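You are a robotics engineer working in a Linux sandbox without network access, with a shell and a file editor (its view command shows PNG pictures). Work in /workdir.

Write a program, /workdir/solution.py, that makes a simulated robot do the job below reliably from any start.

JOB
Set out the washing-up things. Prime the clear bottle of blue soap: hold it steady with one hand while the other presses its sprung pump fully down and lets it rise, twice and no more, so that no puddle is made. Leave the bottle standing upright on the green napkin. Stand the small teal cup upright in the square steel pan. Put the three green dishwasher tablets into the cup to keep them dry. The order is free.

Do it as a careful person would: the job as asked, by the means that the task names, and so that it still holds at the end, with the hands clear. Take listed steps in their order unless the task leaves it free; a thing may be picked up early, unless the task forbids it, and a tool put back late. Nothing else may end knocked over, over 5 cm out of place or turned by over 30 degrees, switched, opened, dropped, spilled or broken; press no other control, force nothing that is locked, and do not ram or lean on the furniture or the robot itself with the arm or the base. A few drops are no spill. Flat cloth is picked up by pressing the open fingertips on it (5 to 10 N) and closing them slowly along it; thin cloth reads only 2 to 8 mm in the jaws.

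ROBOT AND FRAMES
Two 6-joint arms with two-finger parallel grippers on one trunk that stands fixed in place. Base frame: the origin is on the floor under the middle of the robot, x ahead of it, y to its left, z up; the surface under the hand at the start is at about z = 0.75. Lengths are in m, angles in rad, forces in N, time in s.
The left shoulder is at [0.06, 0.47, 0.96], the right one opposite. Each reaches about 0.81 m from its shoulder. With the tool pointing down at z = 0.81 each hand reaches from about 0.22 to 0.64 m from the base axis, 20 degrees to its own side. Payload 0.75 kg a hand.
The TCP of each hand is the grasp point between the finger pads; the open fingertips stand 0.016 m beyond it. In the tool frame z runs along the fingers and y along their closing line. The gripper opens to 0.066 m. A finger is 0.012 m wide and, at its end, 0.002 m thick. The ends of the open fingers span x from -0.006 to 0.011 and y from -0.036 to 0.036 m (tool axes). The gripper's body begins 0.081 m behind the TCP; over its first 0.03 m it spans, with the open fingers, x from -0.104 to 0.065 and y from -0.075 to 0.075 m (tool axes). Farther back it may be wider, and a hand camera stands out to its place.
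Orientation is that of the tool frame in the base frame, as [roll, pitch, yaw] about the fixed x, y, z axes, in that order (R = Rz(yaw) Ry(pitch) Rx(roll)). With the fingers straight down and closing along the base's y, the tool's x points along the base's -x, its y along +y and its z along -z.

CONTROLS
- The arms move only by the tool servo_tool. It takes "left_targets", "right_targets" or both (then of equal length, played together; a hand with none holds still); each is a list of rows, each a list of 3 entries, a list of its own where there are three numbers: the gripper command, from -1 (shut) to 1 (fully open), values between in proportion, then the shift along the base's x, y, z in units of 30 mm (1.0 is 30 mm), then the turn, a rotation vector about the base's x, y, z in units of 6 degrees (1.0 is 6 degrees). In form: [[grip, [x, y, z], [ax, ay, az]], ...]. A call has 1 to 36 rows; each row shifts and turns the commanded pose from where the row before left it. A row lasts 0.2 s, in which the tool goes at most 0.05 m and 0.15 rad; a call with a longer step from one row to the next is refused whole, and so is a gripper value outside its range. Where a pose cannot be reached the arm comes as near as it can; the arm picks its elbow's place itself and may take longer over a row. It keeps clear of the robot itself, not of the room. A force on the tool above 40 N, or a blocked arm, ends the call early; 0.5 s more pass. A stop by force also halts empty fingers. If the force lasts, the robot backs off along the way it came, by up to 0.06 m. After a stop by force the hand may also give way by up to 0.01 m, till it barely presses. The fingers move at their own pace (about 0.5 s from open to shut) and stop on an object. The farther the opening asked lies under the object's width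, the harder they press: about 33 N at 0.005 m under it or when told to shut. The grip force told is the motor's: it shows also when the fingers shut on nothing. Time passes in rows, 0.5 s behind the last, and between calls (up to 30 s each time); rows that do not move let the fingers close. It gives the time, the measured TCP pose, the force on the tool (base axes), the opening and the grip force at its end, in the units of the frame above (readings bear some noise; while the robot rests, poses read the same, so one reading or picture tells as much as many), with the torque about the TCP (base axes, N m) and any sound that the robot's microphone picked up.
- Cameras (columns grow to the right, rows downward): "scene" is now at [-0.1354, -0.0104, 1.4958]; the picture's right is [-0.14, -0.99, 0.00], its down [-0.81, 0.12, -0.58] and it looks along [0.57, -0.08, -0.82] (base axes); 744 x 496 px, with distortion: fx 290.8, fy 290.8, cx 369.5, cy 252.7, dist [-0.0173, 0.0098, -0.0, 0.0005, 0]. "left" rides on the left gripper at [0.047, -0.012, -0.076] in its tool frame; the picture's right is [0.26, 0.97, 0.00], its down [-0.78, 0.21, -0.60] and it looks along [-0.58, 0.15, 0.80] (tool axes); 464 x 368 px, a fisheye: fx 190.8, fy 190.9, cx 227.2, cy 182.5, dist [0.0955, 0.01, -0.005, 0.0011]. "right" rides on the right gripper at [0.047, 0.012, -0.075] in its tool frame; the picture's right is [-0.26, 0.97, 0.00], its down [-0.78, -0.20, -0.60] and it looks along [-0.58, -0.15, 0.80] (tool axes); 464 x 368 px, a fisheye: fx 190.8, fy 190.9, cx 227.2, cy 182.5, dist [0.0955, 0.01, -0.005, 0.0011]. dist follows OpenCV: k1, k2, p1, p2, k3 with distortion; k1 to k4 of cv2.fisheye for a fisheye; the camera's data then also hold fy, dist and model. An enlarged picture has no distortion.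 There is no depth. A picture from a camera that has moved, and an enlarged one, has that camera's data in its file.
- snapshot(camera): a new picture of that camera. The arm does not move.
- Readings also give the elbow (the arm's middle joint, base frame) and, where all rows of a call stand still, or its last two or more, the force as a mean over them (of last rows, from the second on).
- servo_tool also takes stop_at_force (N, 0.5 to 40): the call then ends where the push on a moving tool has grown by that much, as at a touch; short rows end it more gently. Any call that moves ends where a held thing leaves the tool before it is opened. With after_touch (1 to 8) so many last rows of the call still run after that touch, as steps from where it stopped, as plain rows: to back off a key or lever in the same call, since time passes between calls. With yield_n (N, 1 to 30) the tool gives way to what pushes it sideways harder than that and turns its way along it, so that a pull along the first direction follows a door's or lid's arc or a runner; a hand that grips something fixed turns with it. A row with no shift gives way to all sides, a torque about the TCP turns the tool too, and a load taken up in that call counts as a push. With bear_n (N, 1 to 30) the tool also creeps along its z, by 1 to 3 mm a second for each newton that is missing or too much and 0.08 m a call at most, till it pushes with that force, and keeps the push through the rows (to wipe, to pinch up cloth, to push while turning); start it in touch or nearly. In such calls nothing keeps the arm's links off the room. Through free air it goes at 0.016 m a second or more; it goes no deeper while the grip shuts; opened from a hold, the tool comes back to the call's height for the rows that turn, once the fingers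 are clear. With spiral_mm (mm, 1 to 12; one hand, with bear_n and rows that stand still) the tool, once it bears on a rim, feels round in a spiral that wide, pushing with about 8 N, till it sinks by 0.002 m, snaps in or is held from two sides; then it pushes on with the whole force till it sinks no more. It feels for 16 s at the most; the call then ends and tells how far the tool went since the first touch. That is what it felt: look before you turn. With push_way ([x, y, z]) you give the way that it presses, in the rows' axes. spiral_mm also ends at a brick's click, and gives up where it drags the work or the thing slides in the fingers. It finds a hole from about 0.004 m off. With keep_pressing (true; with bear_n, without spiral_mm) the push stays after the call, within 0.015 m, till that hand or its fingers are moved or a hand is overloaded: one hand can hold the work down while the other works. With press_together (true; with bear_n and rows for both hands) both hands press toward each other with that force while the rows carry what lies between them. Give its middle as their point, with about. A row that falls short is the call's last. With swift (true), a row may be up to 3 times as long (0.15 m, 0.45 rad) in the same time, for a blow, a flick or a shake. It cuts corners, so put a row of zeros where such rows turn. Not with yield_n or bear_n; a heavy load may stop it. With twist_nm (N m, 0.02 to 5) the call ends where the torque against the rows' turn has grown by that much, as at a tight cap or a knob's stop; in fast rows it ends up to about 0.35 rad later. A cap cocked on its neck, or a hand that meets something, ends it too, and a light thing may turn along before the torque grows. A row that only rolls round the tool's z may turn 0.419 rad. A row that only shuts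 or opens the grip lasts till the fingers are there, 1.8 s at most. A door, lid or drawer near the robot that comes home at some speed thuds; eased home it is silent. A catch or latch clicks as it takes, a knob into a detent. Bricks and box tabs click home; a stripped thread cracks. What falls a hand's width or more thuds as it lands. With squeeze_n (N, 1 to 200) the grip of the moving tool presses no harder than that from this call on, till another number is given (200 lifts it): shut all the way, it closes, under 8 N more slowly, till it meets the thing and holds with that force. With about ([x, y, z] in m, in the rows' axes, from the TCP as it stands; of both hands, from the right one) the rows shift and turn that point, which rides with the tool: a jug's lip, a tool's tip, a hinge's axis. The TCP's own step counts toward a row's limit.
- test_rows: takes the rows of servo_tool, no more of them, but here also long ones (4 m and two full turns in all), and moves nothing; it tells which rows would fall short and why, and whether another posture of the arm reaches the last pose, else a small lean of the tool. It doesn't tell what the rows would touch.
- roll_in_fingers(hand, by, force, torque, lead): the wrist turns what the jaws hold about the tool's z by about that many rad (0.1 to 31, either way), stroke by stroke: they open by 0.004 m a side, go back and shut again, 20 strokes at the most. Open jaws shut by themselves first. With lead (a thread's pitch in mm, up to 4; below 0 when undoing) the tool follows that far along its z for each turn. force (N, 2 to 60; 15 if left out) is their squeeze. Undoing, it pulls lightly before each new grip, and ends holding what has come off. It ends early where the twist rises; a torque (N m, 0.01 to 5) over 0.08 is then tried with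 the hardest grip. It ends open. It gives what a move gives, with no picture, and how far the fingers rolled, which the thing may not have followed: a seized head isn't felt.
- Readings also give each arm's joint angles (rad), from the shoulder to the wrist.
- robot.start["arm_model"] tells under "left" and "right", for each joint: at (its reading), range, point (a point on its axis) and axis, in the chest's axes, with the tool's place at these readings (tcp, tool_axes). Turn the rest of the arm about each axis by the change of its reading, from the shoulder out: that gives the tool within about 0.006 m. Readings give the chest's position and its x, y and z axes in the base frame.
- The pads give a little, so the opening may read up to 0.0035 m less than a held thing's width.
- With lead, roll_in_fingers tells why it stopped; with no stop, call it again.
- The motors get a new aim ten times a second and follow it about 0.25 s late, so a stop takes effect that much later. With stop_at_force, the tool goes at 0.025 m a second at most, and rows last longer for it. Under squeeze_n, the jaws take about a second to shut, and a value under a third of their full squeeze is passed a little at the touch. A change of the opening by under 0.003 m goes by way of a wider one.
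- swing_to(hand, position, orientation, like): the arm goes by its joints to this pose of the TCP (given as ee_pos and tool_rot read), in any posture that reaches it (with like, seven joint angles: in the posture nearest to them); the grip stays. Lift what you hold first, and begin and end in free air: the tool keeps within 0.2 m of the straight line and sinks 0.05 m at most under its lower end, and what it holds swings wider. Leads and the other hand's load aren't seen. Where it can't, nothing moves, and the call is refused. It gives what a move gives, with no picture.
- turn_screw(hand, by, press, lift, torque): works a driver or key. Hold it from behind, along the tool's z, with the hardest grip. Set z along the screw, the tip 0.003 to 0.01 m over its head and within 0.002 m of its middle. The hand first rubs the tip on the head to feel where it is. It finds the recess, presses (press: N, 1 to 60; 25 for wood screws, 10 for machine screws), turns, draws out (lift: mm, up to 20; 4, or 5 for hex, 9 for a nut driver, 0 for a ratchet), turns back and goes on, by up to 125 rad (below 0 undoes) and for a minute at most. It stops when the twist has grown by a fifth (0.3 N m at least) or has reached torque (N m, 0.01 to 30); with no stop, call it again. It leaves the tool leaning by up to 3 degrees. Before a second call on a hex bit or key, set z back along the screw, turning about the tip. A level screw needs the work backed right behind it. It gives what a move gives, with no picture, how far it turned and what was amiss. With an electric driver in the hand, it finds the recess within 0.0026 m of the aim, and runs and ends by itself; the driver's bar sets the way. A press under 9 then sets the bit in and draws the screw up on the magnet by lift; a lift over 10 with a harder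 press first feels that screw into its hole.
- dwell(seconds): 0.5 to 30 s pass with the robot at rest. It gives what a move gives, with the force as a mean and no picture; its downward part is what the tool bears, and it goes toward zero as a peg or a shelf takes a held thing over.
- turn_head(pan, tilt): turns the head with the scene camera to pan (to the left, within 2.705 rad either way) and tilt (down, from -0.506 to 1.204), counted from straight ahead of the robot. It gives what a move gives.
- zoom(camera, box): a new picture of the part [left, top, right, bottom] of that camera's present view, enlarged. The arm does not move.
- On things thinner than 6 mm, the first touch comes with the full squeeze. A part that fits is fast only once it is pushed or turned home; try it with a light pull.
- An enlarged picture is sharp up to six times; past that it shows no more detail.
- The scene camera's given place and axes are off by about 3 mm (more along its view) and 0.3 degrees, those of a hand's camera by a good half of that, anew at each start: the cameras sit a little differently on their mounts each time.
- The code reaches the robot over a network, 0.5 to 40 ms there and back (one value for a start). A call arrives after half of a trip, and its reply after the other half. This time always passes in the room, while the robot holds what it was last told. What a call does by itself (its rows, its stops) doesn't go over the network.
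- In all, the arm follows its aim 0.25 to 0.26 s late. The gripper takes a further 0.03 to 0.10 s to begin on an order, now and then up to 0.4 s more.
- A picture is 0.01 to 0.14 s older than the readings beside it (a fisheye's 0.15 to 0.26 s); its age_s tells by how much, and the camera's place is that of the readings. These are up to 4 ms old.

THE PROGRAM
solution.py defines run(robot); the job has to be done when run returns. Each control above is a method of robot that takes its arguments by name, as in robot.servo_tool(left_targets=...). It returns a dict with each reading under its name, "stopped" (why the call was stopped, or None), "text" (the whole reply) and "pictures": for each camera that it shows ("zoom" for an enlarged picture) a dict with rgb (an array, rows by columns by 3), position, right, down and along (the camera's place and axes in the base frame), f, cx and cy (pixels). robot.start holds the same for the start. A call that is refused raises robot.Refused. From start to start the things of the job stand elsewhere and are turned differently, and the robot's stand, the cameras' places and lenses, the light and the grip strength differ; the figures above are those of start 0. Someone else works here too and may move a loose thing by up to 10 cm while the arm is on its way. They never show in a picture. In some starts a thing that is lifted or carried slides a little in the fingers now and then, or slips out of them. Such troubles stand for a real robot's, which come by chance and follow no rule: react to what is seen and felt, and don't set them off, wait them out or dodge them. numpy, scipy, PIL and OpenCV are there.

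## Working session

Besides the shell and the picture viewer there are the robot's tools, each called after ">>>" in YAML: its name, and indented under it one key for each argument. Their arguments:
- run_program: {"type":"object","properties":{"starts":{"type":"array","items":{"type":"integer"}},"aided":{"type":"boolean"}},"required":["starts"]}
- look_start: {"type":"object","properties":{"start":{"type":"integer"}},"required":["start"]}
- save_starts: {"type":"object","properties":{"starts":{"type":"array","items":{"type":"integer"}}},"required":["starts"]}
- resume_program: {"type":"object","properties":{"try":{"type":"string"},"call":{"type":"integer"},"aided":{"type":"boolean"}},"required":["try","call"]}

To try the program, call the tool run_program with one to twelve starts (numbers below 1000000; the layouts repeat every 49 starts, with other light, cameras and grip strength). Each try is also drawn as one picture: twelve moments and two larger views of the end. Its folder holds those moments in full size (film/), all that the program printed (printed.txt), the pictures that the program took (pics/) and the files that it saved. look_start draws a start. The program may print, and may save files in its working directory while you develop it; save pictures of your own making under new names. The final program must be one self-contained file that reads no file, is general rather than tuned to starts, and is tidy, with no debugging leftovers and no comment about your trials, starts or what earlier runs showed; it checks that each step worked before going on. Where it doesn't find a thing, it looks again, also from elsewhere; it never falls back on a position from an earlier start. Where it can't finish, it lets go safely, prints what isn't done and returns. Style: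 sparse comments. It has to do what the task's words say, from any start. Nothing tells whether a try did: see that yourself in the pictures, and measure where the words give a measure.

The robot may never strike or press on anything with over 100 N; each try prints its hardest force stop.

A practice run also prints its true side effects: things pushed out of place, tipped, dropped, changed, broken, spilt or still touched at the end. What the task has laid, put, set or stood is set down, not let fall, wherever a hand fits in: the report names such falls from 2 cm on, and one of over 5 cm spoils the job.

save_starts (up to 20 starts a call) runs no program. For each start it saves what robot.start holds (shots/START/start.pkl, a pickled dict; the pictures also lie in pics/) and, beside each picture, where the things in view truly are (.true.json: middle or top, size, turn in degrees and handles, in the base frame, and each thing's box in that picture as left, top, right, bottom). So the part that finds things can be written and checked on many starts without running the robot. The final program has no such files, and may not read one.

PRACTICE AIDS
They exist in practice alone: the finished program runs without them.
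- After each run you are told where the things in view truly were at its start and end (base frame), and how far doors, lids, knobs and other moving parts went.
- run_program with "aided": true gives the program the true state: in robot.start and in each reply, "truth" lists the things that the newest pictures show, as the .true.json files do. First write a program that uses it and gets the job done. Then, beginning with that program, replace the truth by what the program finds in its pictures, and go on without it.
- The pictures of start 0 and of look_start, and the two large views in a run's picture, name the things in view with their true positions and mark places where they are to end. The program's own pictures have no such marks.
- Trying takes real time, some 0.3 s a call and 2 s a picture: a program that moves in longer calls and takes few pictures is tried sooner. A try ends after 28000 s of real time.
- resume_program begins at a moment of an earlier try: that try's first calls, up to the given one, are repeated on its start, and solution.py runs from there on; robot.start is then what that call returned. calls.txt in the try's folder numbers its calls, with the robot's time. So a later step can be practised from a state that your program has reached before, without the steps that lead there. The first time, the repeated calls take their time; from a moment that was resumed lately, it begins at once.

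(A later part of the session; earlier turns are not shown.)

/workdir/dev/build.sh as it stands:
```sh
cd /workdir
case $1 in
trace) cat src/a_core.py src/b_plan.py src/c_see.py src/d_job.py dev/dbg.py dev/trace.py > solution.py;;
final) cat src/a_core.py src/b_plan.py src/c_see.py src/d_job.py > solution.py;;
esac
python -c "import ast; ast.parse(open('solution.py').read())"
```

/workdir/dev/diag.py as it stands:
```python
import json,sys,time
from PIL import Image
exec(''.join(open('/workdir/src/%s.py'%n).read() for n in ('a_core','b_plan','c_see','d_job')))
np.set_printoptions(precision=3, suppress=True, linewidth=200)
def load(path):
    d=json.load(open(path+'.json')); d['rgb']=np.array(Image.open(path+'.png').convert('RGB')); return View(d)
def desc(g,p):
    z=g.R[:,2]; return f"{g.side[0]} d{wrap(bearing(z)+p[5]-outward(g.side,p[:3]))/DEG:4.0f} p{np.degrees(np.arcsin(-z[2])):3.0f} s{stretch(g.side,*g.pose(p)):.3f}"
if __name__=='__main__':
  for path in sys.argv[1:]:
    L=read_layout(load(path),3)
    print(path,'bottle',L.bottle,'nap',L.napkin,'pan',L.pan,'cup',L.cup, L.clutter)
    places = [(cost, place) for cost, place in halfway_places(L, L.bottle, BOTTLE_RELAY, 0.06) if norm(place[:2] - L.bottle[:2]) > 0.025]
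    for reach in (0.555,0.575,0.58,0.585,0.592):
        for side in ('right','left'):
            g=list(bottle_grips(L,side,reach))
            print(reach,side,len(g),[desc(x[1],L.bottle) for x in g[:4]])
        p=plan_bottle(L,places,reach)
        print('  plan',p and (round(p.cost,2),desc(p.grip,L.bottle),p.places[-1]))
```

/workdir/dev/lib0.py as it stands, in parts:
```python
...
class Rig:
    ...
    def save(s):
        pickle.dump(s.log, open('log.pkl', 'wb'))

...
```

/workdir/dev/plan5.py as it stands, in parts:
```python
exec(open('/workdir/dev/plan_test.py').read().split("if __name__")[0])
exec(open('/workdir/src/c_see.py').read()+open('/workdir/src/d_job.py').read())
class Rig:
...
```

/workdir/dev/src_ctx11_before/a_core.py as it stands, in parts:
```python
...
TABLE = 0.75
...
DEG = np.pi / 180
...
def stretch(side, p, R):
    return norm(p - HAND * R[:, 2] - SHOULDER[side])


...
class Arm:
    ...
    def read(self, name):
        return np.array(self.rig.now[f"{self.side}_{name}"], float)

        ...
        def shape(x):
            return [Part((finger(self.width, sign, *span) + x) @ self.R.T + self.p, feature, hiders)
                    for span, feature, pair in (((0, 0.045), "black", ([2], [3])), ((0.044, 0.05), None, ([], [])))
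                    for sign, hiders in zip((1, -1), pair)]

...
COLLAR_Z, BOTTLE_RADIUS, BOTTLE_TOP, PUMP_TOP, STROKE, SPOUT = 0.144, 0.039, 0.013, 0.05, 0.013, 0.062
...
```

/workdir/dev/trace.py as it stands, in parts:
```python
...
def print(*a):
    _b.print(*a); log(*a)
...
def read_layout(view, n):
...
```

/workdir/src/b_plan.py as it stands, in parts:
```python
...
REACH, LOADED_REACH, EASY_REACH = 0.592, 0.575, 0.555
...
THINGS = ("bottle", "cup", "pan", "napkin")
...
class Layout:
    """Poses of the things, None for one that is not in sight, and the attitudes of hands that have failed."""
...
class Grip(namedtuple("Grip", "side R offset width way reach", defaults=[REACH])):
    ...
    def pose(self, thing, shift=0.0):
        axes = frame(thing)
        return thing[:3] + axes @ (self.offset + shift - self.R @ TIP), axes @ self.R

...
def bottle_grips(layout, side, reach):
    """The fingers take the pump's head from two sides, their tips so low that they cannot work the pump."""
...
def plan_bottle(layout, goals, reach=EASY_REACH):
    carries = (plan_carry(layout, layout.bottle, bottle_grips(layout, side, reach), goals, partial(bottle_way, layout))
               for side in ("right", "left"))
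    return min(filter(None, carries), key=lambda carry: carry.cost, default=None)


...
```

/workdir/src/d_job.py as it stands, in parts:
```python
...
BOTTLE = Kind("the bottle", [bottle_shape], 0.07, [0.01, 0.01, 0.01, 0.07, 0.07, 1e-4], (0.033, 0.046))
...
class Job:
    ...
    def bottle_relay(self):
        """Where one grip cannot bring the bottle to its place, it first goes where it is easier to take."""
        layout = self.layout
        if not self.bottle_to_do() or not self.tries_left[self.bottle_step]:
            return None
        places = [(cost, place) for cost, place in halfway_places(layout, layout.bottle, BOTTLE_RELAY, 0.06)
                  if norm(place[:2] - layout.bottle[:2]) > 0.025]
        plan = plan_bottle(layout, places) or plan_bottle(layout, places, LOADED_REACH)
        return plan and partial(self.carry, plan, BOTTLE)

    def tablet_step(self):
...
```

```bash
cd /workdir && cp -r src dev/src_ctx12_before && python - <<'EOF'
p='/workdir/src/d_job.py'
s=open(p).read()
old="""        plan = plan_bottle(layout, places) or plan_bottle(layout, places, LOADED_REACH)
        return plan and partial(self.carry, plan, BOTTLE)
"""
new="""        for reach in (EASY_REACH, LOADED_REACH, REACH):
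            if plan := plan_bottle(layout, places, reach):
                return partial(self.carry, plan, BOTTLE)
        return None
"""
assert old in s
open(p,'w').write(s.replace(old,new))
EOF
d=$(ls -d runs/*start5035); cat $d/printed.txt; python dev/diag.py $d/pics/005_zoom
cat > dev/cover.py <<'EOF'
import sys
from multiprocessing import Pool
sys.argv=sys.argv[:1]
src=open('/workdir/dev/diag.py').read().split("if __name__")[0]
exec(src)
def cell(a):
    x,y=a; out=[]
    for yaw in range(0,360,30):
        L=Layout(); L.bottle=pose([x,y,TABLE+COLLAR_Z],yaw*DEG)
        best=9
        for side in ('right','left'):
            for c,g in bottle_grips(L,side,REACH):
                best=min(best,stretch(side,*g.pose(L.bottle)))
                if best<0.555: break
            if best<0.555: break
        out.append('.' if best<0.555 else 'l' if best<0.575 else 'R' if best<0.6 else 'X')
    return ''.join(out)
xs=(0.54,0.56,0.58,0.6,0.62,0.64,0.66); ys=(-0.2,-0.15,-0.1,-0.05,0)
with Pool(6) as P: r=P.map(cell,[(x,y) for x in xs for y in ys])
print('     ',ys)
for i,x in enumerate(xs): print(x,' '.join(r[i*len(ys):(i+1)*len(ys)]))
EOF
nproc; time python dev/cover.py
```

```text
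Looking again: the left arm was stopped: stopped in row 5 (left hand): the force on the tool passed its limit at 40 N (the readings are from after the stop); the commanded pose is now the measured one.
Done.
runs/101_start5035/pics/005_zoom bottle [ 0.594 -0.03   0.894  0.     0.     2.635] nap [ 0.63  -0.25   0.75   0.     0.     0.145] pan [0.658 0.151 0.795 0.    0.    0.005] cup [0.508 0.261 0.825 0.    0.    0.001] [(array([ 0.513, -0.278,  0.75 ]), 0.042790526747703554)]
0.555 right 0 []
0.555 left 0 []
  plan None
0.575 right 0 []
0.575 left 2 ['l d  14 p 30 s0.571', 'l d   4 p 30 s0.565']
  plan (np.float64(5.2), 'l d  14 p 30 s0.571', array([ 0.36 , -0.05 ,  0.894,  0.   ,  0.   ,  2.793]))
0.58 right 0 []
0.58 left 2 ['l d  14 p 30 s0.571', 'l d   4 p 30 s0.565']
  plan (np.float64(5.2), 'l d  14 p 30 s0.571', array([ 0.36 , -0.05 ,  0.894,  0.   ,  0.   ,  2.793]))
0.585 right 0 []
0.585 left 4 ['l d  14 p 30 s0.571', 'l d  24 p 30 s0.583', 'l d   4 p 40 s0.585', 'l d   4 p 30 s0.565']
  plan (np.float64(5.2), 'l d  14 p 30 s0.571', array([ 0.36 , -0.05 ,  0.894,  0.   ,  0.   ,  2.793]))
0.592 right 0 []
0.592 left 6 ['l d  14 p 30 s0.571', 'l d  14 p 40 s0.590', 'l d  24 p 30 s0.583', 'l d  -6 p 40 s0.591']
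  plan (np.float64(5.2), 'l d  14 p 30 s0.571', array([ 0.36 , -0.05 ,  0.894,  0.   ,  0.   ,  2.793]))
2
      (-0.2, -0.15, -0.1, -0.05, 0)
0.54 ............ ............ ............ ............ ............
0.56 ............ ............ ..........l. .....l....l. ......l.....
0.58 ............ ............ ..........l. ....ll....l. ......l.....
0.6 ............ ............ ....ll....R. ....RR...lRl ...l..R..l..
0.62 ............ ....l.....l. ....RR...lX. ....XXl..RXl lllRllXllRll
0.64 ....l....... ....Rl...lR. ....XX...RXl llllXXlllXXR RRRXRRXRRXRR
0.66 ....X....ll. ....XR...RX. ...lXX...XXl lllRXXRllXXX XXXXXXXXXXXX
real	0m21.085s
user	0m41.096s
sys	0m0.137s
```

```bash
cd /workdir && sh dev/build.sh trace
```

```text
(no output)
```

>>> run_program:
  starts: [5084,3173,3222,3271]

```text
start 5084: the program ran to its end; ended at 410 s after 386 calls; force stops 0; side effects: none; picture: runs/117_start5084/film.png
truly, at the start (base frame, m): hand soap bottle middle [0.586, -0.04, 0.828], turned -105.0 degrees; hand soap pump middle [0.582, -0.039, 0.928], slid to -0.0 (shut 0.0, open 0.013); green napkin middle [0.62, -0.26, 0.75], its own corners [[0.747, -0.091, 0.75], [0.45, -0.133, 0.75], [0.492, -0.43, 0.75], [0.789, -0.388, 0.75]], 100% lying open; brush cup middle [0.5, 0.25, 0.788], turned 180.0 degrees; cakepan top [0.65, 0.14, 0.754], turned 180.0 degrees; dishwasher tablet middle [0.464, 0.058, 0.758], turned -135.0 degrees; dishwasher tablet middle [0.325, 0.028, 0.758], turned -3.0 degrees; dishwasher tablet middle [0.424, -0.003, 0.758], turned -160.0 degrees
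truly, at the end (base frame, m): hand soap bottle middle [0.619, -0.261, 0.829], turned -30.0 degrees; hand soap pump middle [0.617, -0.265, 0.929], slid to -0.0 (shut 0.0, open 0.013); green napkin middle [0.619, -0.26, 0.75], its own corners [[0.747, -0.091, 0.75], [0.45, -0.133, 0.75], [0.492, -0.43, 0.75], [0.789, -0.388, 0.75]], 100% lying open; brush cup middle [0.614, 0.162, 0.792], turned -165.0 degrees; cakepan top [0.65, 0.14, 0.754], turned 180.0 degrees; dishwasher tablet middle [0.615, 0.16, 0.782], turned 168.0 degrees; dishwasher tablet middle [0.612, 0.162, 0.766], turned 160.0 degrees; dishwasher tablet middle [0.613, 0.164, 0.798], turned -21.0 degrees; bunch of keys middle [0.5, -0.28, 0.754], turned -150.0 degrees
truly, parts that move: hand soap pump slides from 0 (shut) to 13 (open) mm: -0 at the start, -0 to 13 on the way, -0 at the end
Looking again: the tablet is not where it was.
Looking again: the cup has been moved.
Done.

start 3173: the program ran to its end; ended at 351 s after 331 calls; force stops 0; side effects: none; picture: runs/117_start3173/film.png
truly, at the start (base frame, m): hand soap bottle middle [0.586, -0.04, 0.828], turned -105.0 degrees; hand soap pump middle [0.582, -0.039, 0.928], slid to -0.0 (shut 0.0, open 0.013); green napkin middle [0.62, -0.26, 0.75], its own corners [[0.747, -0.091, 0.75], [0.45, -0.133, 0.75], [0.492, -0.429, 0.75], [0.789, -0.388, 0.75]], 100% lying open; brush cup middle [0.5, 0.25, 0.788], turned 180.0 degrees; cakepan top [0.65, 0.14, 0.754], turned -180.0 degrees; dishwasher tablet middle [0.464, 0.058, 0.758], turned -135.0 degrees; dishwasher tablet middle [0.325, 0.028, 0.758], turned -3.0 degrees; dishwasher tablet middle [0.424, -0.003, 0.758], turned -160.0 degrees; bunch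 of keys middle [0.5, -0.28, 0.754], turned -150.0 degrees
truly, at the end (base frame, m): hand soap bottle middle [0.618, -0.259, 0.829], turned -29.0 degrees; hand soap pump middle [0.616, -0.263, 0.929], slid to -0.0 (shut 0.0, open 0.013); green napkin middle [0.62, -0.26, 0.75], its own corners [[0.747, -0.091, 0.75], [0.45, -0.133, 0.75], [0.492, -0.429, 0.75], [0.789, -0.388, 0.75]], 100% lying open; brush cup middle [0.601, 0.165, 0.792], turned -144.0 degrees; cakepan top [0.65, 0.14, 0.754], turned 180.0 degrees; dishwasher tablet middle [0.601, 0.168, 0.782], turned 11.0 degrees; dishwasher tablet middle [0.602, 0.166, 0.766], turned 8.0 degrees; dishwasher tablet middle [0.604, 0.168, 0.798], turned 5.0 degrees; bunch of keys middle [0.5, -0.28, 0.754], turned -150.0 degrees
truly, parts that move: hand soap pump slides from 0 (shut) to 13 (open) mm: -0 at the start, -0 to 13 on the way, -0 at the end
Done.

start 3222: the program ran to its end; ended at 645 s after 460 calls; force stops 0; side effects: none; picture: runs/117_start3222/film.png
truly, at the start (base frame, m): hand soap bottle middle [0.586, -0.04, 0.828], turned -105.0 degrees; hand soap pump middle [0.582, -0.039, 0.928], slid to -0.0 (shut 0.0, open 0.013); green napkin middle [0.62, -0.26, 0.75], its own corners [[0.747, -0.091, 0.75], [0.45, -0.133, 0.75], [0.492, -0.43, 0.75], [0.789, -0.388, 0.75]], 100% lying open; brush cup middle [0.5, 0.25, 0.788], turned 180.0 degrees; cakepan top [0.65, 0.14, 0.754], turned 180.0 degrees; dishwasher tablet middle [0.464, 0.058, 0.758], turned -135.0 degrees; dishwasher tablet middle [0.325, 0.028, 0.758], turned -3.0 degrees; dishwasher tablet middle [0.424, -0.003, 0.758], turned -160.0 degrees
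truly, at the end (base frame, m): hand soap bottle middle [0.623, -0.264, 0.829], turned -49.0 degrees; hand soap pump middle [0.62, -0.267, 0.929], slid to -0.0 (shut 0.0, open 0.013); green napkin middle [0.619, -0.26, 0.75], its own corners [[0.747, -0.091, 0.75], [0.45, -0.133, 0.75], [0.493, -0.428, 0.75], [0.785, -0.388, 0.75]], 100% lying open; brush cup middle [0.606, 0.176, 0.792], turned 168.0 degrees; cakepan top [0.65, 0.14, 0.754], turned 180.0 degrees; dishwasher tablet middle [0.464, 0.058, 0.758], turned -135.0 degrees; dishwasher tablet middle [0.604, 0.173, 0.766], turned -41.0 degrees; dishwasher tablet middle [0.424, -0.003, 0.758], turned -160.0 degrees; bunch of keys middle [0.5, -0.28, 0.754], turned -150.0 degrees
truly, parts that move: hand soap pump slides from 0 (shut) to 13 (open) mm: -0 at the start, -0 to 13 on the way, -0 at the end
Looking again: the tablet is not where it was.
Looking again: the tablet is not where it was.
Looking again: the tablet is not where it was.
Looking again: the tablet is not where it was.
Looking again: the tablet is not where it was.
Looking again: the tablet is not where it was.
Looking again: the tablet is not where it was.
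Looking again: the tablet is not where it was.
Looking again: the tablet is not where it was.
Looking again: the tablet is not where it was.
Looking again: the tablet is not where it was.
Looking again: the tablet is not where it was.
Looking again: the tablet is not where it was.
Not done: 1 of 3 tablets are in the cup.

start 3271: the program ran to its end; ended at 350 s after 331 calls; force stops 0; side effects: none; picture: runs/117_start3271/film.png
truly, at the start (base frame, m): hand soap bottle middle [0.586, -0.04, 0.828], turned -105.0 degrees; hand soap pump middle [0.582, -0.039, 0.928], slid to -0.0 (shut 0.0, open 0.013); green napkin middle [0.62, -0.26, 0.75], its own corners [[0.747, -0.091, 0.75], [0.45, -0.133, 0.75], [0.492, -0.43, 0.75], [0.789, -0.388, 0.75]], 100% lying open; brush cup middle [0.5, 0.25, 0.788], turned 180.0 degrees; cakepan top [0.65, 0.14, 0.754], turned 180.0 degrees; dishwasher tablet middle [0.464, 0.058, 0.758], turned -135.0 degrees; dishwasher tablet middle [0.325, 0.028, 0.758], turned -3.0 degrees; dishwasher tablet middle [0.424, -0.003, 0.758], turned -160.0 degrees
truly, at the end (base frame, m): hand soap bottle middle [0.623, -0.26, 0.829], turned -31.0 degrees; hand soap pump middle [0.621, -0.264, 0.929], slid to -0.0 (shut 0.0, open 0.013); green napkin middle [0.619, -0.26, 0.75], its own corners [[0.747, -0.091, 0.75], [0.45, -0.133, 0.75], [0.492, -0.429, 0.75], [0.789, -0.388, 0.75]], 100% lying open; brush cup middle [0.611, 0.165, 0.792], turned -162.0 degrees; cakepan top [0.65, 0.14, 0.754], turned 180.0 degrees; dishwasher tablet middle [0.609, 0.166, 0.782], turned 5.0 degrees; dishwasher tablet middle [0.609, 0.164, 0.766], turned -3.0 degrees; dishwasher tablet middle [0.616, 0.165, 0.798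], turned 5.0 degrees; bunch of keys middle [0.5, -0.28, 0.754], turned -150.0 degrees
truly, parts that move: hand soap pump slides from 0 (shut) to 13 (open) mm: -0 at the start, -0 to 13 on the way, -0 at the end
Done.
```

```bash
cd /workdir && grep -n -A200 "FETCH" runs/117_start3222/trace.txt | cut -c1-220 | head -110
```

```text
171:FETCH t=203 call 182 
172- l jaws[0.044] c183 p [ 280.6  399.6 1095.8] w 43.9 g 0.1 F [ 2.   1.4 -0.3] | 
173- l go c185 off [-0.9  0.7 -1.7] w 43.9 | 
174-  d050 see tab jump [-22.3   1.6   2.4] lean/yaw [-0.   0.  -2.5]  q 1.00
175- l go c187 off [ 0.5  0.  -3.7] w 43.9 | 
176-  d051 see tab jump [-4.   0.5  1.7] lean/yaw [ 0.   0.  -0.4]  q 1.00
177- l go c189 off [-1.9  0.8  5.2] w 43.9 | 
178-  d052 see tab jump [ 4.7  2.1 -5.7] lean/yaw [-0.   0.1  0.8]  q 0.94
179- l go c191 off [ 2.3 -0.2  0.7] w 43.9 | 
180-  d053 see tab jump [4.  1.2 0.4] lean/yaw [-0.   0.2  0.2]  q 0.94
181- l go c193 off [-1.2 -1.4  0.4] w 43.9 | 
182-  d054 see tab jump [0.5 0.6 1.4] lean/yaw [-0.   0.2  0.3]  q 0.95
183- l go c195 off [-0.5  3.4 -2.3] w 43.9 | 
184-  FINAL tab err [-0.9  2.5 -1.3] q 0.91 pitch 90 stretch 0.514
185- l jaws[0.0] c197 p [325.5  31.9 772.1] w 25.0 g 32.2 F [  7.  -12.8   9.4] | 
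186- l go c198 off [ 0.4 -2.8 -3.2] w 25.0 | 
187-  HOVER off [ 0.4 -2.8 -3.2] stretch 0.524 dt 1.5
188-  d055 INHAND tab [2.  0.3 3.8] lean [-0.  0.] q 0.96 
189-DELIVER t=216 call 199 
190- l go c202 off [-1.6  1.1 -4.4] w 25.0 | 
191-  d056 see cup jump [-10.6  -0.4   1.6] lean/yaw [-0.2 -0.1 -0. ]  q 1.00
192- l go c204 off [-0.3 -0.4 -2.5] w 25.0 | 
193-  d057 see cup jump [-1.4  0.5 -2.7] lean/yaw [-0.6  0.3 -0. ]  q 0.82
194- l go c206 off [-0.7  1.4  3.1] w 25.0 | 
195-  d058 see cup jump [2.8 1.9 2.3] lean/yaw [-1.7  0.8  0. ]  q 0.74
196- l go c208 off [ 0.5 -1.   1.4] w 25.0 | 
197-  d059 see cup jump [ 1.6  1.3 -0.1] lean/yaw [-3.1  1.5  0. ]  q 0.90
198- l go c210 off [-1.8  1.1 -2.4] w 25.0 | 
199-  FINAL cup err [-1.9 -1.9 -3.1] q 1.00 pitch 86 stretch 0.498
200- l jaws[0.03] c212 p [500.4 249.8 821.4] w 29.4 g 0.1 F [-4.3  1.5  4.1] | 
201- l jaws[0.006] c213 p [500.3 249.7 821.1] w 7.0 g 0.0 F [ 1.8 -1.4  3.9] | 
202- l go c214 off [ 3.7  2.3 -2. ] w 7.0 | 
203- l go c215 off [ 0.6 -1.9 -0.2] w 7.0 | 
204-SURVEY s060 {'bot': '631 -271 216', 'cup': '506 246 -0', 'pan': '658 136 -0', 'nap': '627 -266 8'} [] [([507.8, -295.6], 41)] gap -183.9
205-   truth 
206-SURVEY s061 {'bot': '657 -249 222', 'cup': '524 292 -0', 'pan': '422 219 1', 'nap': '645 -239 9'} ['444 14 24 h16', '486 78 48 h16'] [([526.0, -271.0], 41)] gap -177.8
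207-   truth 
208-CARRY t=242 call 220 the tablet right lift 0.07 to [300.  60.] turn -4
209- r jaws[0.044] c221 p [ 282.6 -399.7 1095.4] w 43.9 g 0.0 F [8.8 3.1 4.3] | 
210- r go c224 off [-0.4 -1.8 -2.1] w 43.9 | 
211-  d062 see tab jump [ 39.5 -28.2   0.7] lean/yaw [ -0.   -0.  -14.7] RETRY11 q 0.46
212-  d063 see boxg jump [ 23.4 -29.9  12.6] lean/yaw [ -0.   -0.  -14.4] RETRY11 q 0.47
213-  d064 see boxw jump [ 6.2 -6.4 21.5] lean/yaw [ -0.   -0.  -14.5] RETRY11 q 0.32
214-Looking again: the tablet is not where it was.
215- r jaws[0.044] c226 p [665.7 -77.  855. ] w 43.9 g 0.2 F [-15.7 -11.7   3.3] | 
216- r rise[0.01] c228 p [664.4 -77.7 863.1] w 43.9 g 0.0 F [-10.7  -8.7  -4.8] | 
217- r go c229 off [ 1.2  2.  -3.9] w 43.9 | 
218-SURVEY s065 {'bot': '631 -271 217', 'cup': '505 246 -0', 'pan': '658 136 -0', 'nap': '627 -266 8'} [] [([506.9, -295.0], 41)] gap -183.8
219-   truth 
220-SURVEY s066 {'bot': '655 -243 223', 'cup': '523 301 0', 'pan': '421 227 1', 'nap': '646 -241 9'} ['444 20 24 h16', '484 84 52 h16'] [([526.3, -265.4], 41)] gap -181.0
221-   truth 
222-CARRY t=270 call 235 the tablet right lift 0.07 to [300.  60.] turn -4
223- r jaws[0.044] c236 p [ 282.9 -399.4 1095. ] w 43.9 g 0.0 F [7.8 3.4 2.4] | 
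224- r go c239 off [-1.1 -0.6 -3.7] w 43.9 | 
225-  d067 see tab jump [ 39.6 -25.9   1.2] lean/yaw [ -0.   -0.  -14.6] RETRY11 q 0.46
226-  d068 see boxg jump [ 34.4 -26.2   5.1] lean/yaw [ -0.   -0.  -14.3] RETRY11 q 0.47
227-  d069 see boxw jump [15.7 -3.3 14.6] lean/yaw [ -0.   -0.  -14.7] RETRY11 q 0.33
228-Looking again: the tablet is not where it was.
229- r jaws[0.044] c241 p [666.  -77.5 854. ] w 43.9 g 0.0 F [-7.6 -6.3  4.3] | 
230- r rise[0.01] c243 p [664.5 -78.3 863.3] w 43.9 g 0.0 F [-10.9  -8.9  -3.8] | 
231- r go c244 off [ 2.   2.9 -7.9] w 43.9 | 
232-SURVEY s070 {'bot': '631 -271 217', 'cup': '505 246 -0', 'pan': '658 136 -0', 'nap': '627 -266 8'} [] [([506.9, -295.0], 41)] gap -183.8
233-   truth 
234-SURVEY s071 {'bot': '653 -249 223', 'cup': '521 289 -0', 'pan': '421 216 1', 'nap': '644 -240 9'} ['442 12 24 h16', '484 76 48 h16'] [([524.0, -271.0], 41)] gap -178.6
235-   truth 
236-CARRY t=298 call 250 the tablet right lift 0.07 to [300.  60.] turn -4
237- r jaws[0.044] c251 p [ 283.8 -398.5 1094.9] w 43.9 g 0.1 F [10.6  4.7  5.1] | 
238- r go c254 off [-0.7 -2.7 -3.7] w 43.9 | 
239-  d072 see tab jump [ 11.5 -32.4  21.5] lean/yaw [ -0.   -0.  -14.9] RETRY11 q 0.44
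240-  d073 see boxg jump [ 34.8 -29.3   5.4] lean/yaw [ -0.   -0.  -14.3] RETRY11 q 0.47
241-  d074 see boxw jump [17.6 -6.  14. ] lean/yaw [ -0.   -0.  -14.7] RETRY11 q 0.34
242-Looking again: the tablet is not where it was.
243- r jaws[0.044] c256 p [665.3 -76.5 855.3] w 43.9 g 0.0 F [-23.5 -17.8   2. ] | 
244- r rise[0.01] c259 p [663.6 -77.8 867.5] w 43.9 g 0.0 F [-9.5 -7.4 -5.9] | 
245- r go c260 off [ 3.4  2.7 -1. ] w 43.9 | 
246-SURVEY s075 {'bot': '631 -271 217', 'cup': '505 246 -0', 'pan': '658 136 -0', 'nap': '627 -266 8'} [] [([506.9, -295.0], 41)] gap -183.8
247-   truth 
248-SURVEY s076 {'bot': '654 -247 224', 'cup': '522 288 -0', 'pan': '422 216 1', 'nap': '646 -238 9'} ['444 14 24 h16', '484 78 48 h16'] [([527.6, -270.7], 41)] gap -178.7
249-   truth 
250-CARRY t=327 call 266 the tablet right lift 0.07 to [300.  60.] turn -4
251- r jaws[0.048] c267 p [ 282.8 -398.8 1095.6] w 48.0 g 0.1 F [10.3  3.1  7.2] | 
252- r go c270 off [-1.9 -1.3 -3.1] w 48.0 | 
253-  d077 see tab jump [ 48.8 -33.6  -9. ] lean/yaw [ -0.   -0.  -14.9] RETRY11 q 0.45
254-  d078 see boxg jump [ 37.5 -34.9  -0.1] lean/yaw [  0.    0.  -15.3] RETRY11 q 0.45
255-  d079 see boxw jump [ -3.9 -24.5  29.9] lean/yaw [ -0.   -0.  -14.7] RETRY11 q 0.32
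256-Looking again: the tablet is not where it was.
257- r jaws[0.048] c272 p [665.5 -74.4 855.5] w 48.0 g 0.0 F [-5.9 -4.5  4.7] | 
258- r rise[0.01] c274 p [664.4 -74.9 863.9] w 48.0 g 0.0 F [-12.3  -9.   -3.4] | 
259- r go c275 off [ 2.4  2.2 -4.6] w 48.0 | 
260-SURVEY s080 {'bot': '631 -271 217', 'cup': '505 246 -0', 'pan': '658 136 -0', 'nap': '627 -266 8'} [] [([507.0, -295.0], 41)] gap -183.8
261-   truth 
262-SURVEY s081 {'bot': '656 -247 223', 'cup': '522 292 -0', 'pan': '422 218 1', 'nap': '648 -248 9'} ['444 16 24 h16', '486 80 48 h16'] [([527.6, -268.8], 41)] gap -181.0
263-   truth 
264-CARRY t=354 call 281 the tablet right lift 0.07 to [300.  60.] turn -4
265- r jaws[0.048] c282 p [ 283.  -399.1 1095.6] w 48.0 g 0.0 F [6.6 3.9 2.6] | 
266- r go c285 off [-1.8 -0.5 -1.7] w 48.0 | 
267-  d082 see tab jump [ 48.3 -32.4  -7.2] lean/yaw [  0.   -0.  -14.8] RETRY11 q 0.44
268-  d083 see boxg jump [ 48.3 -31.8  -7. ] lean/yaw [  0.    0.  -15.4] RETRY11 q 0.45
269-  d084 see boxw jump [  8.  -21.9  22.3] lean/yaw [ -0.   -0.  -14.6] RETRY11 q 0.32
270-Looking again: the tablet is not where it was.
271- r jaws[0.048] c287 p [664.9 -73.4 856.5] w 48.0 g 0.1 F [-8.6 -6.2  3.2] | 
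272- r rise[0.01] c290 p [664.2 -73.3 871.9] w 48.0 g 0.0 F [-10.6  -7.5  -5.5] | 
273- r go c291 off [ 3.1  2.  -3.7] w 48.0 | 
274-SURVEY s085 {'bot': '631 -271 217', 'cup': '505 246 -0', 'pan': '658 136 -0', 'nap': '627 -266 8'} [] [([506.9, -295.0], 41)] gap -183.9
275-   truth 
276-SURVEY s086 {'bot': '655 -247 224', 'cup': '523 293 -0', 'pan': '422 220 1', 'nap': '646 -237 9'} ['444 16 24 h16', '486 80 48 h16'] [([527.4, -270.0], 42)] gap -177.9
277-   truth 
278-CARRY t=382 call 297 the tablet right lift 0.07 to [300.  60.] turn -4
279- r jaws[0.044] c298 p [ 283.1 -399.  1095.6] w 43.9 g 0.1 F [10.   3.8  5.4] | 
280- r go c301 off [-2.2 -1.4 -6.9] w 43.9 | 
```

```bash
cd /workdir && grep SURVEY runs/117_start3222/trace.txt | head -9 | cut -c1-230; python - <<'EOF'
import pickle, numpy as np
from PIL import Image
ims=[pickle.load(open(f'/workdir/runs/117_start3222/s{n:03d}.pkl','rb'))[0]['rgb'] for n in (60,61)]
print([i.shape for i in ims])
H=max(i.shape[0] for i in ims)
Image.fromarray(np.hstack([np.pad(np.uint8(i),((0,H-i.shape[0]),(0,0),(0,0))) for i in ims])).save('/workdir/dev/v.png')
EOF
```

```text
SURVEY s001 {'bot': '593 -45 205', 'cup': '506 246 -0', 'pan': '658 136 -0', 'nap': '627 -267 8'} ['339 23 0 h16'] [([508.3, -295.4], 41)] gap 35.6
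SURVEY s002 {'bot': '615 -11 165', 'cup': '522 294 -0', 'pan': '422 222 1', 'nap': '646 -250 0'} ['346 44 0 h16', '444 18 24 h16', '486 82 48 h16'] [([526.9, -269.0], 41)] gap 50.0
SURVEY s013 {'bot': '499 -76 247', 'cup': '506 246 -0', 'pan': '658 136 -0', 'nap': '627 -268 8'} ['340 22 0 h16'] [([506.9, -295.0], 41)] gap 19.0
SURVEY s014 {'bot': '508 -51 247', 'cup': '525 289 -0', 'pan': '423 218 0', 'nap': '644 -242 8'} ['444 14 24 h16', '344 42 0 h16', '486 76 48 h16'] [([523.5, -272.7], 41)] gap 19.1
SURVEY s025 {'bot': '472 -92 278', 'cup': '505 246 -0', 'pan': '658 136 -0', 'nap': '627 -268 8'} ['439 -8 20 h16', '340 22 0 h16'] [([507.0, -295.0], 41)] gap 7.4
SURVEY s026 {'bot': '479 -66 279', 'cup': '523 292 -0', 'pan': '673 177 -0', 'nap': '646 -251 8'} ['344 42 0 h16', '444 14 24 h16', '484 78 52 h16'] [([525.6, -270.8], 42)] gap 17.6
SURVEY s037 {'bot': '473 -92 279', 'cup': '506 246 -0', 'pan': '658 136 -0', 'nap': '627 -268 8'} ['339 23 0 h16'] [([507.0, -295.0], 41)] gap 7.2
SURVEY s038 {'bot': '480 -67 280', 'cup': '520 283 -0', 'pan': '672 177 0', 'nap': '645 -252 8'} ['442 14 24 h16', '342 42 0 h16', '482 76 48 h16'] [([525.0, -272.0], 42)] gap 18.0
SURVEY s048 {'bot': '631 -271 217', 'cup': '506 246 -0', 'pan': '658 136 -0', 'nap': '627 -266 8'} ['339 22 0 h16'] [([506.9, -295.0], 41)] gap -183.8
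[(500, 744, 3), (464, 464, 3)]
```

View /workdir/dev/v.png

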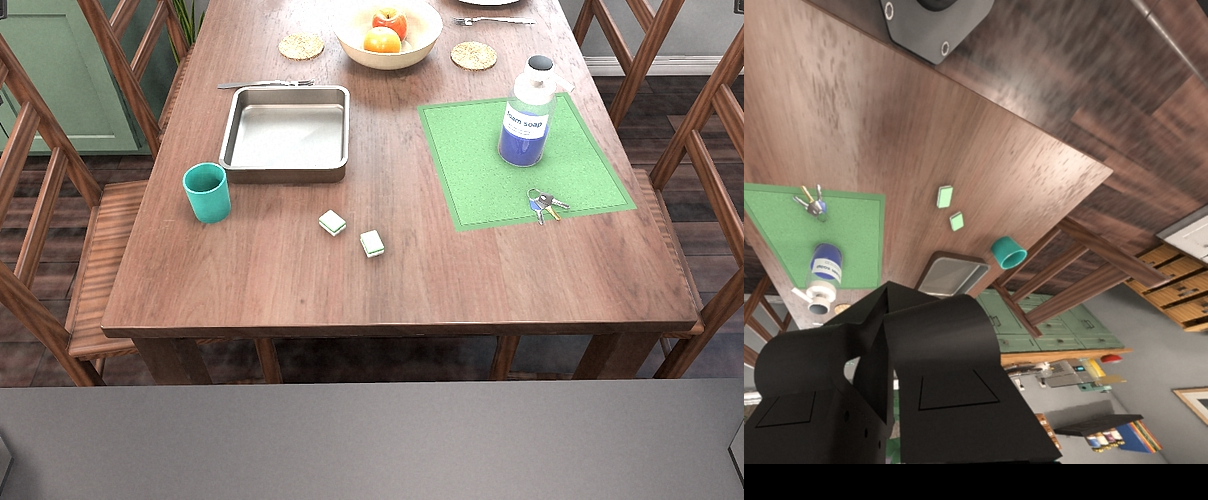

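```bash
cd /workdir && cat > dev/all_first.py <<'EOF'
import sys,glob,os,pickle
from multiprocessing import Pool
exec(open('/workdir/dev/diag.py').read().split("if __name__")[0])
def first(d):
    for f in sorted(glob.glob(d+'/pics/*_zoom.json'))[:4]:
        j=json.load(open(f))
        if j['position'][2]>1.4 and 450<j['f']<800: return f[:-5]
def one(f):
    v=load(f); burnt=(v.rgb.min(2)>250).mean()
    L=read_layout(v,3)
    return f,[n for n in THINGS if getattr(L,n) is None],[t[[0,1,2,5]] for t in L.tablets],burnt
seen={}
for d in sorted(glob.glob('/workdir/runs/*_start*')):
    f=first(d)
    if f: seen[d.split('start')[1]]=f
print(len(seen))
with Pool(2) as P: R=P.map(one,list(seen.values()))
pickle.dump(R,open(sys.argv[1],'wb'))
for f,m,t,b in R:
    if m or len(t)!=3 or any(abs(x[2]-0.766)>0.001 for x in t): print(f[14:],m,len(t),'%.3f'%b)
EOF
time python dev/all_first.py dev/first_old.pkl
python - <<'EOF'
import pickle, numpy as np
from PIL import Image
im=np.uint8(pickle.load(open('/workdir/runs/117_start3222/s060.pkl','rb'))[0]['rgb'])
Image.fromarray(im[200:270,305:400]).resize((950,700),Image.NEAREST).save('/workdir/dev/v.png')
print(im[230:260,372])
EOF
```

```text
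228
022_start101/pics/005_zoom [] 2 0.003
024_start202/pics/005_zoom [] 2 0.003
025_start251/pics/006_zoom [] 2 0.006
025_start271/pics/005_zoom [] 2 0.000
029_start248/pics/005_zoom [] 2 0.000
036_start272/pics/170_zoom [] 1 0.004
035_start349/pics/006_zoom [] 2 0.003
048_start2015/pics/232_zoom [] 1 0.004
111_start2041/pics/302_zoom [] 0 0.002
051_start2064/pics/005_zoom [] 2 0.001
051_start2084/pics/005_zoom [] 2 0.004
075_start3113/pics/005_zoom [] 2 0.042
079_start3133/pics/005_zoom [] 2 0.002
080_start4021/pics/005_zoom [] 2 0.001
080_start4024/pics/006_zoom [] 2 0.001
096_start3139/pics/005_zoom [] 2 0.007
096_start3142/pics/005_zoom [] 2 0.001
097_start5001/pics/005_zoom [] 2 0.003
097_start5004/pics/005_zoom [] 2 0.006
099_start5022/pics/260_zoom [] 0 0.000
109_start5023/pics/281_zoom [] 0 0.020
110_start5024/pics/308_zoom [] 0 0.001
101_start5035/pics/005_zoom [] 2 0.036
112_start5044/pics/005_zoom [] 2 0.004
113_start5050/pics/005_zoom [] 2 0.006
113_start5053/pics/005_zoom [] 2 0.000
115_start5073/pics/005_zoom [] 2 0.003
117_start3222/pics/005_zoom [] 1 0.026
[[175 161 147]
 [255 255 255]
 [255 255 252]
 [252 254 253]
 [251 255 255]
 [252 255 255]
 [251 254 253]
 [253 254 253]
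 [255 255 254]
 [255 255 255]
 [254 255 255]
 [255 255 254]
 [255 255 254]
 [253 254 255]
 [255 255 255]
 [255 255 255]
 [254 255 254]
 [255 255 255]
 [255 255 255]
 [251 255 251]
 [238 255 238]
 [209 242 207]
 [ 93 124  90]
 [255 255 246]
 [255 255 251]
 [226 216 207]
 [169 152 141]
 [116  94  80]
 [132 108  93]
 [137 109  94]]
real	9m1.635s
user	17m15.579s
sys	0m15.958s
```

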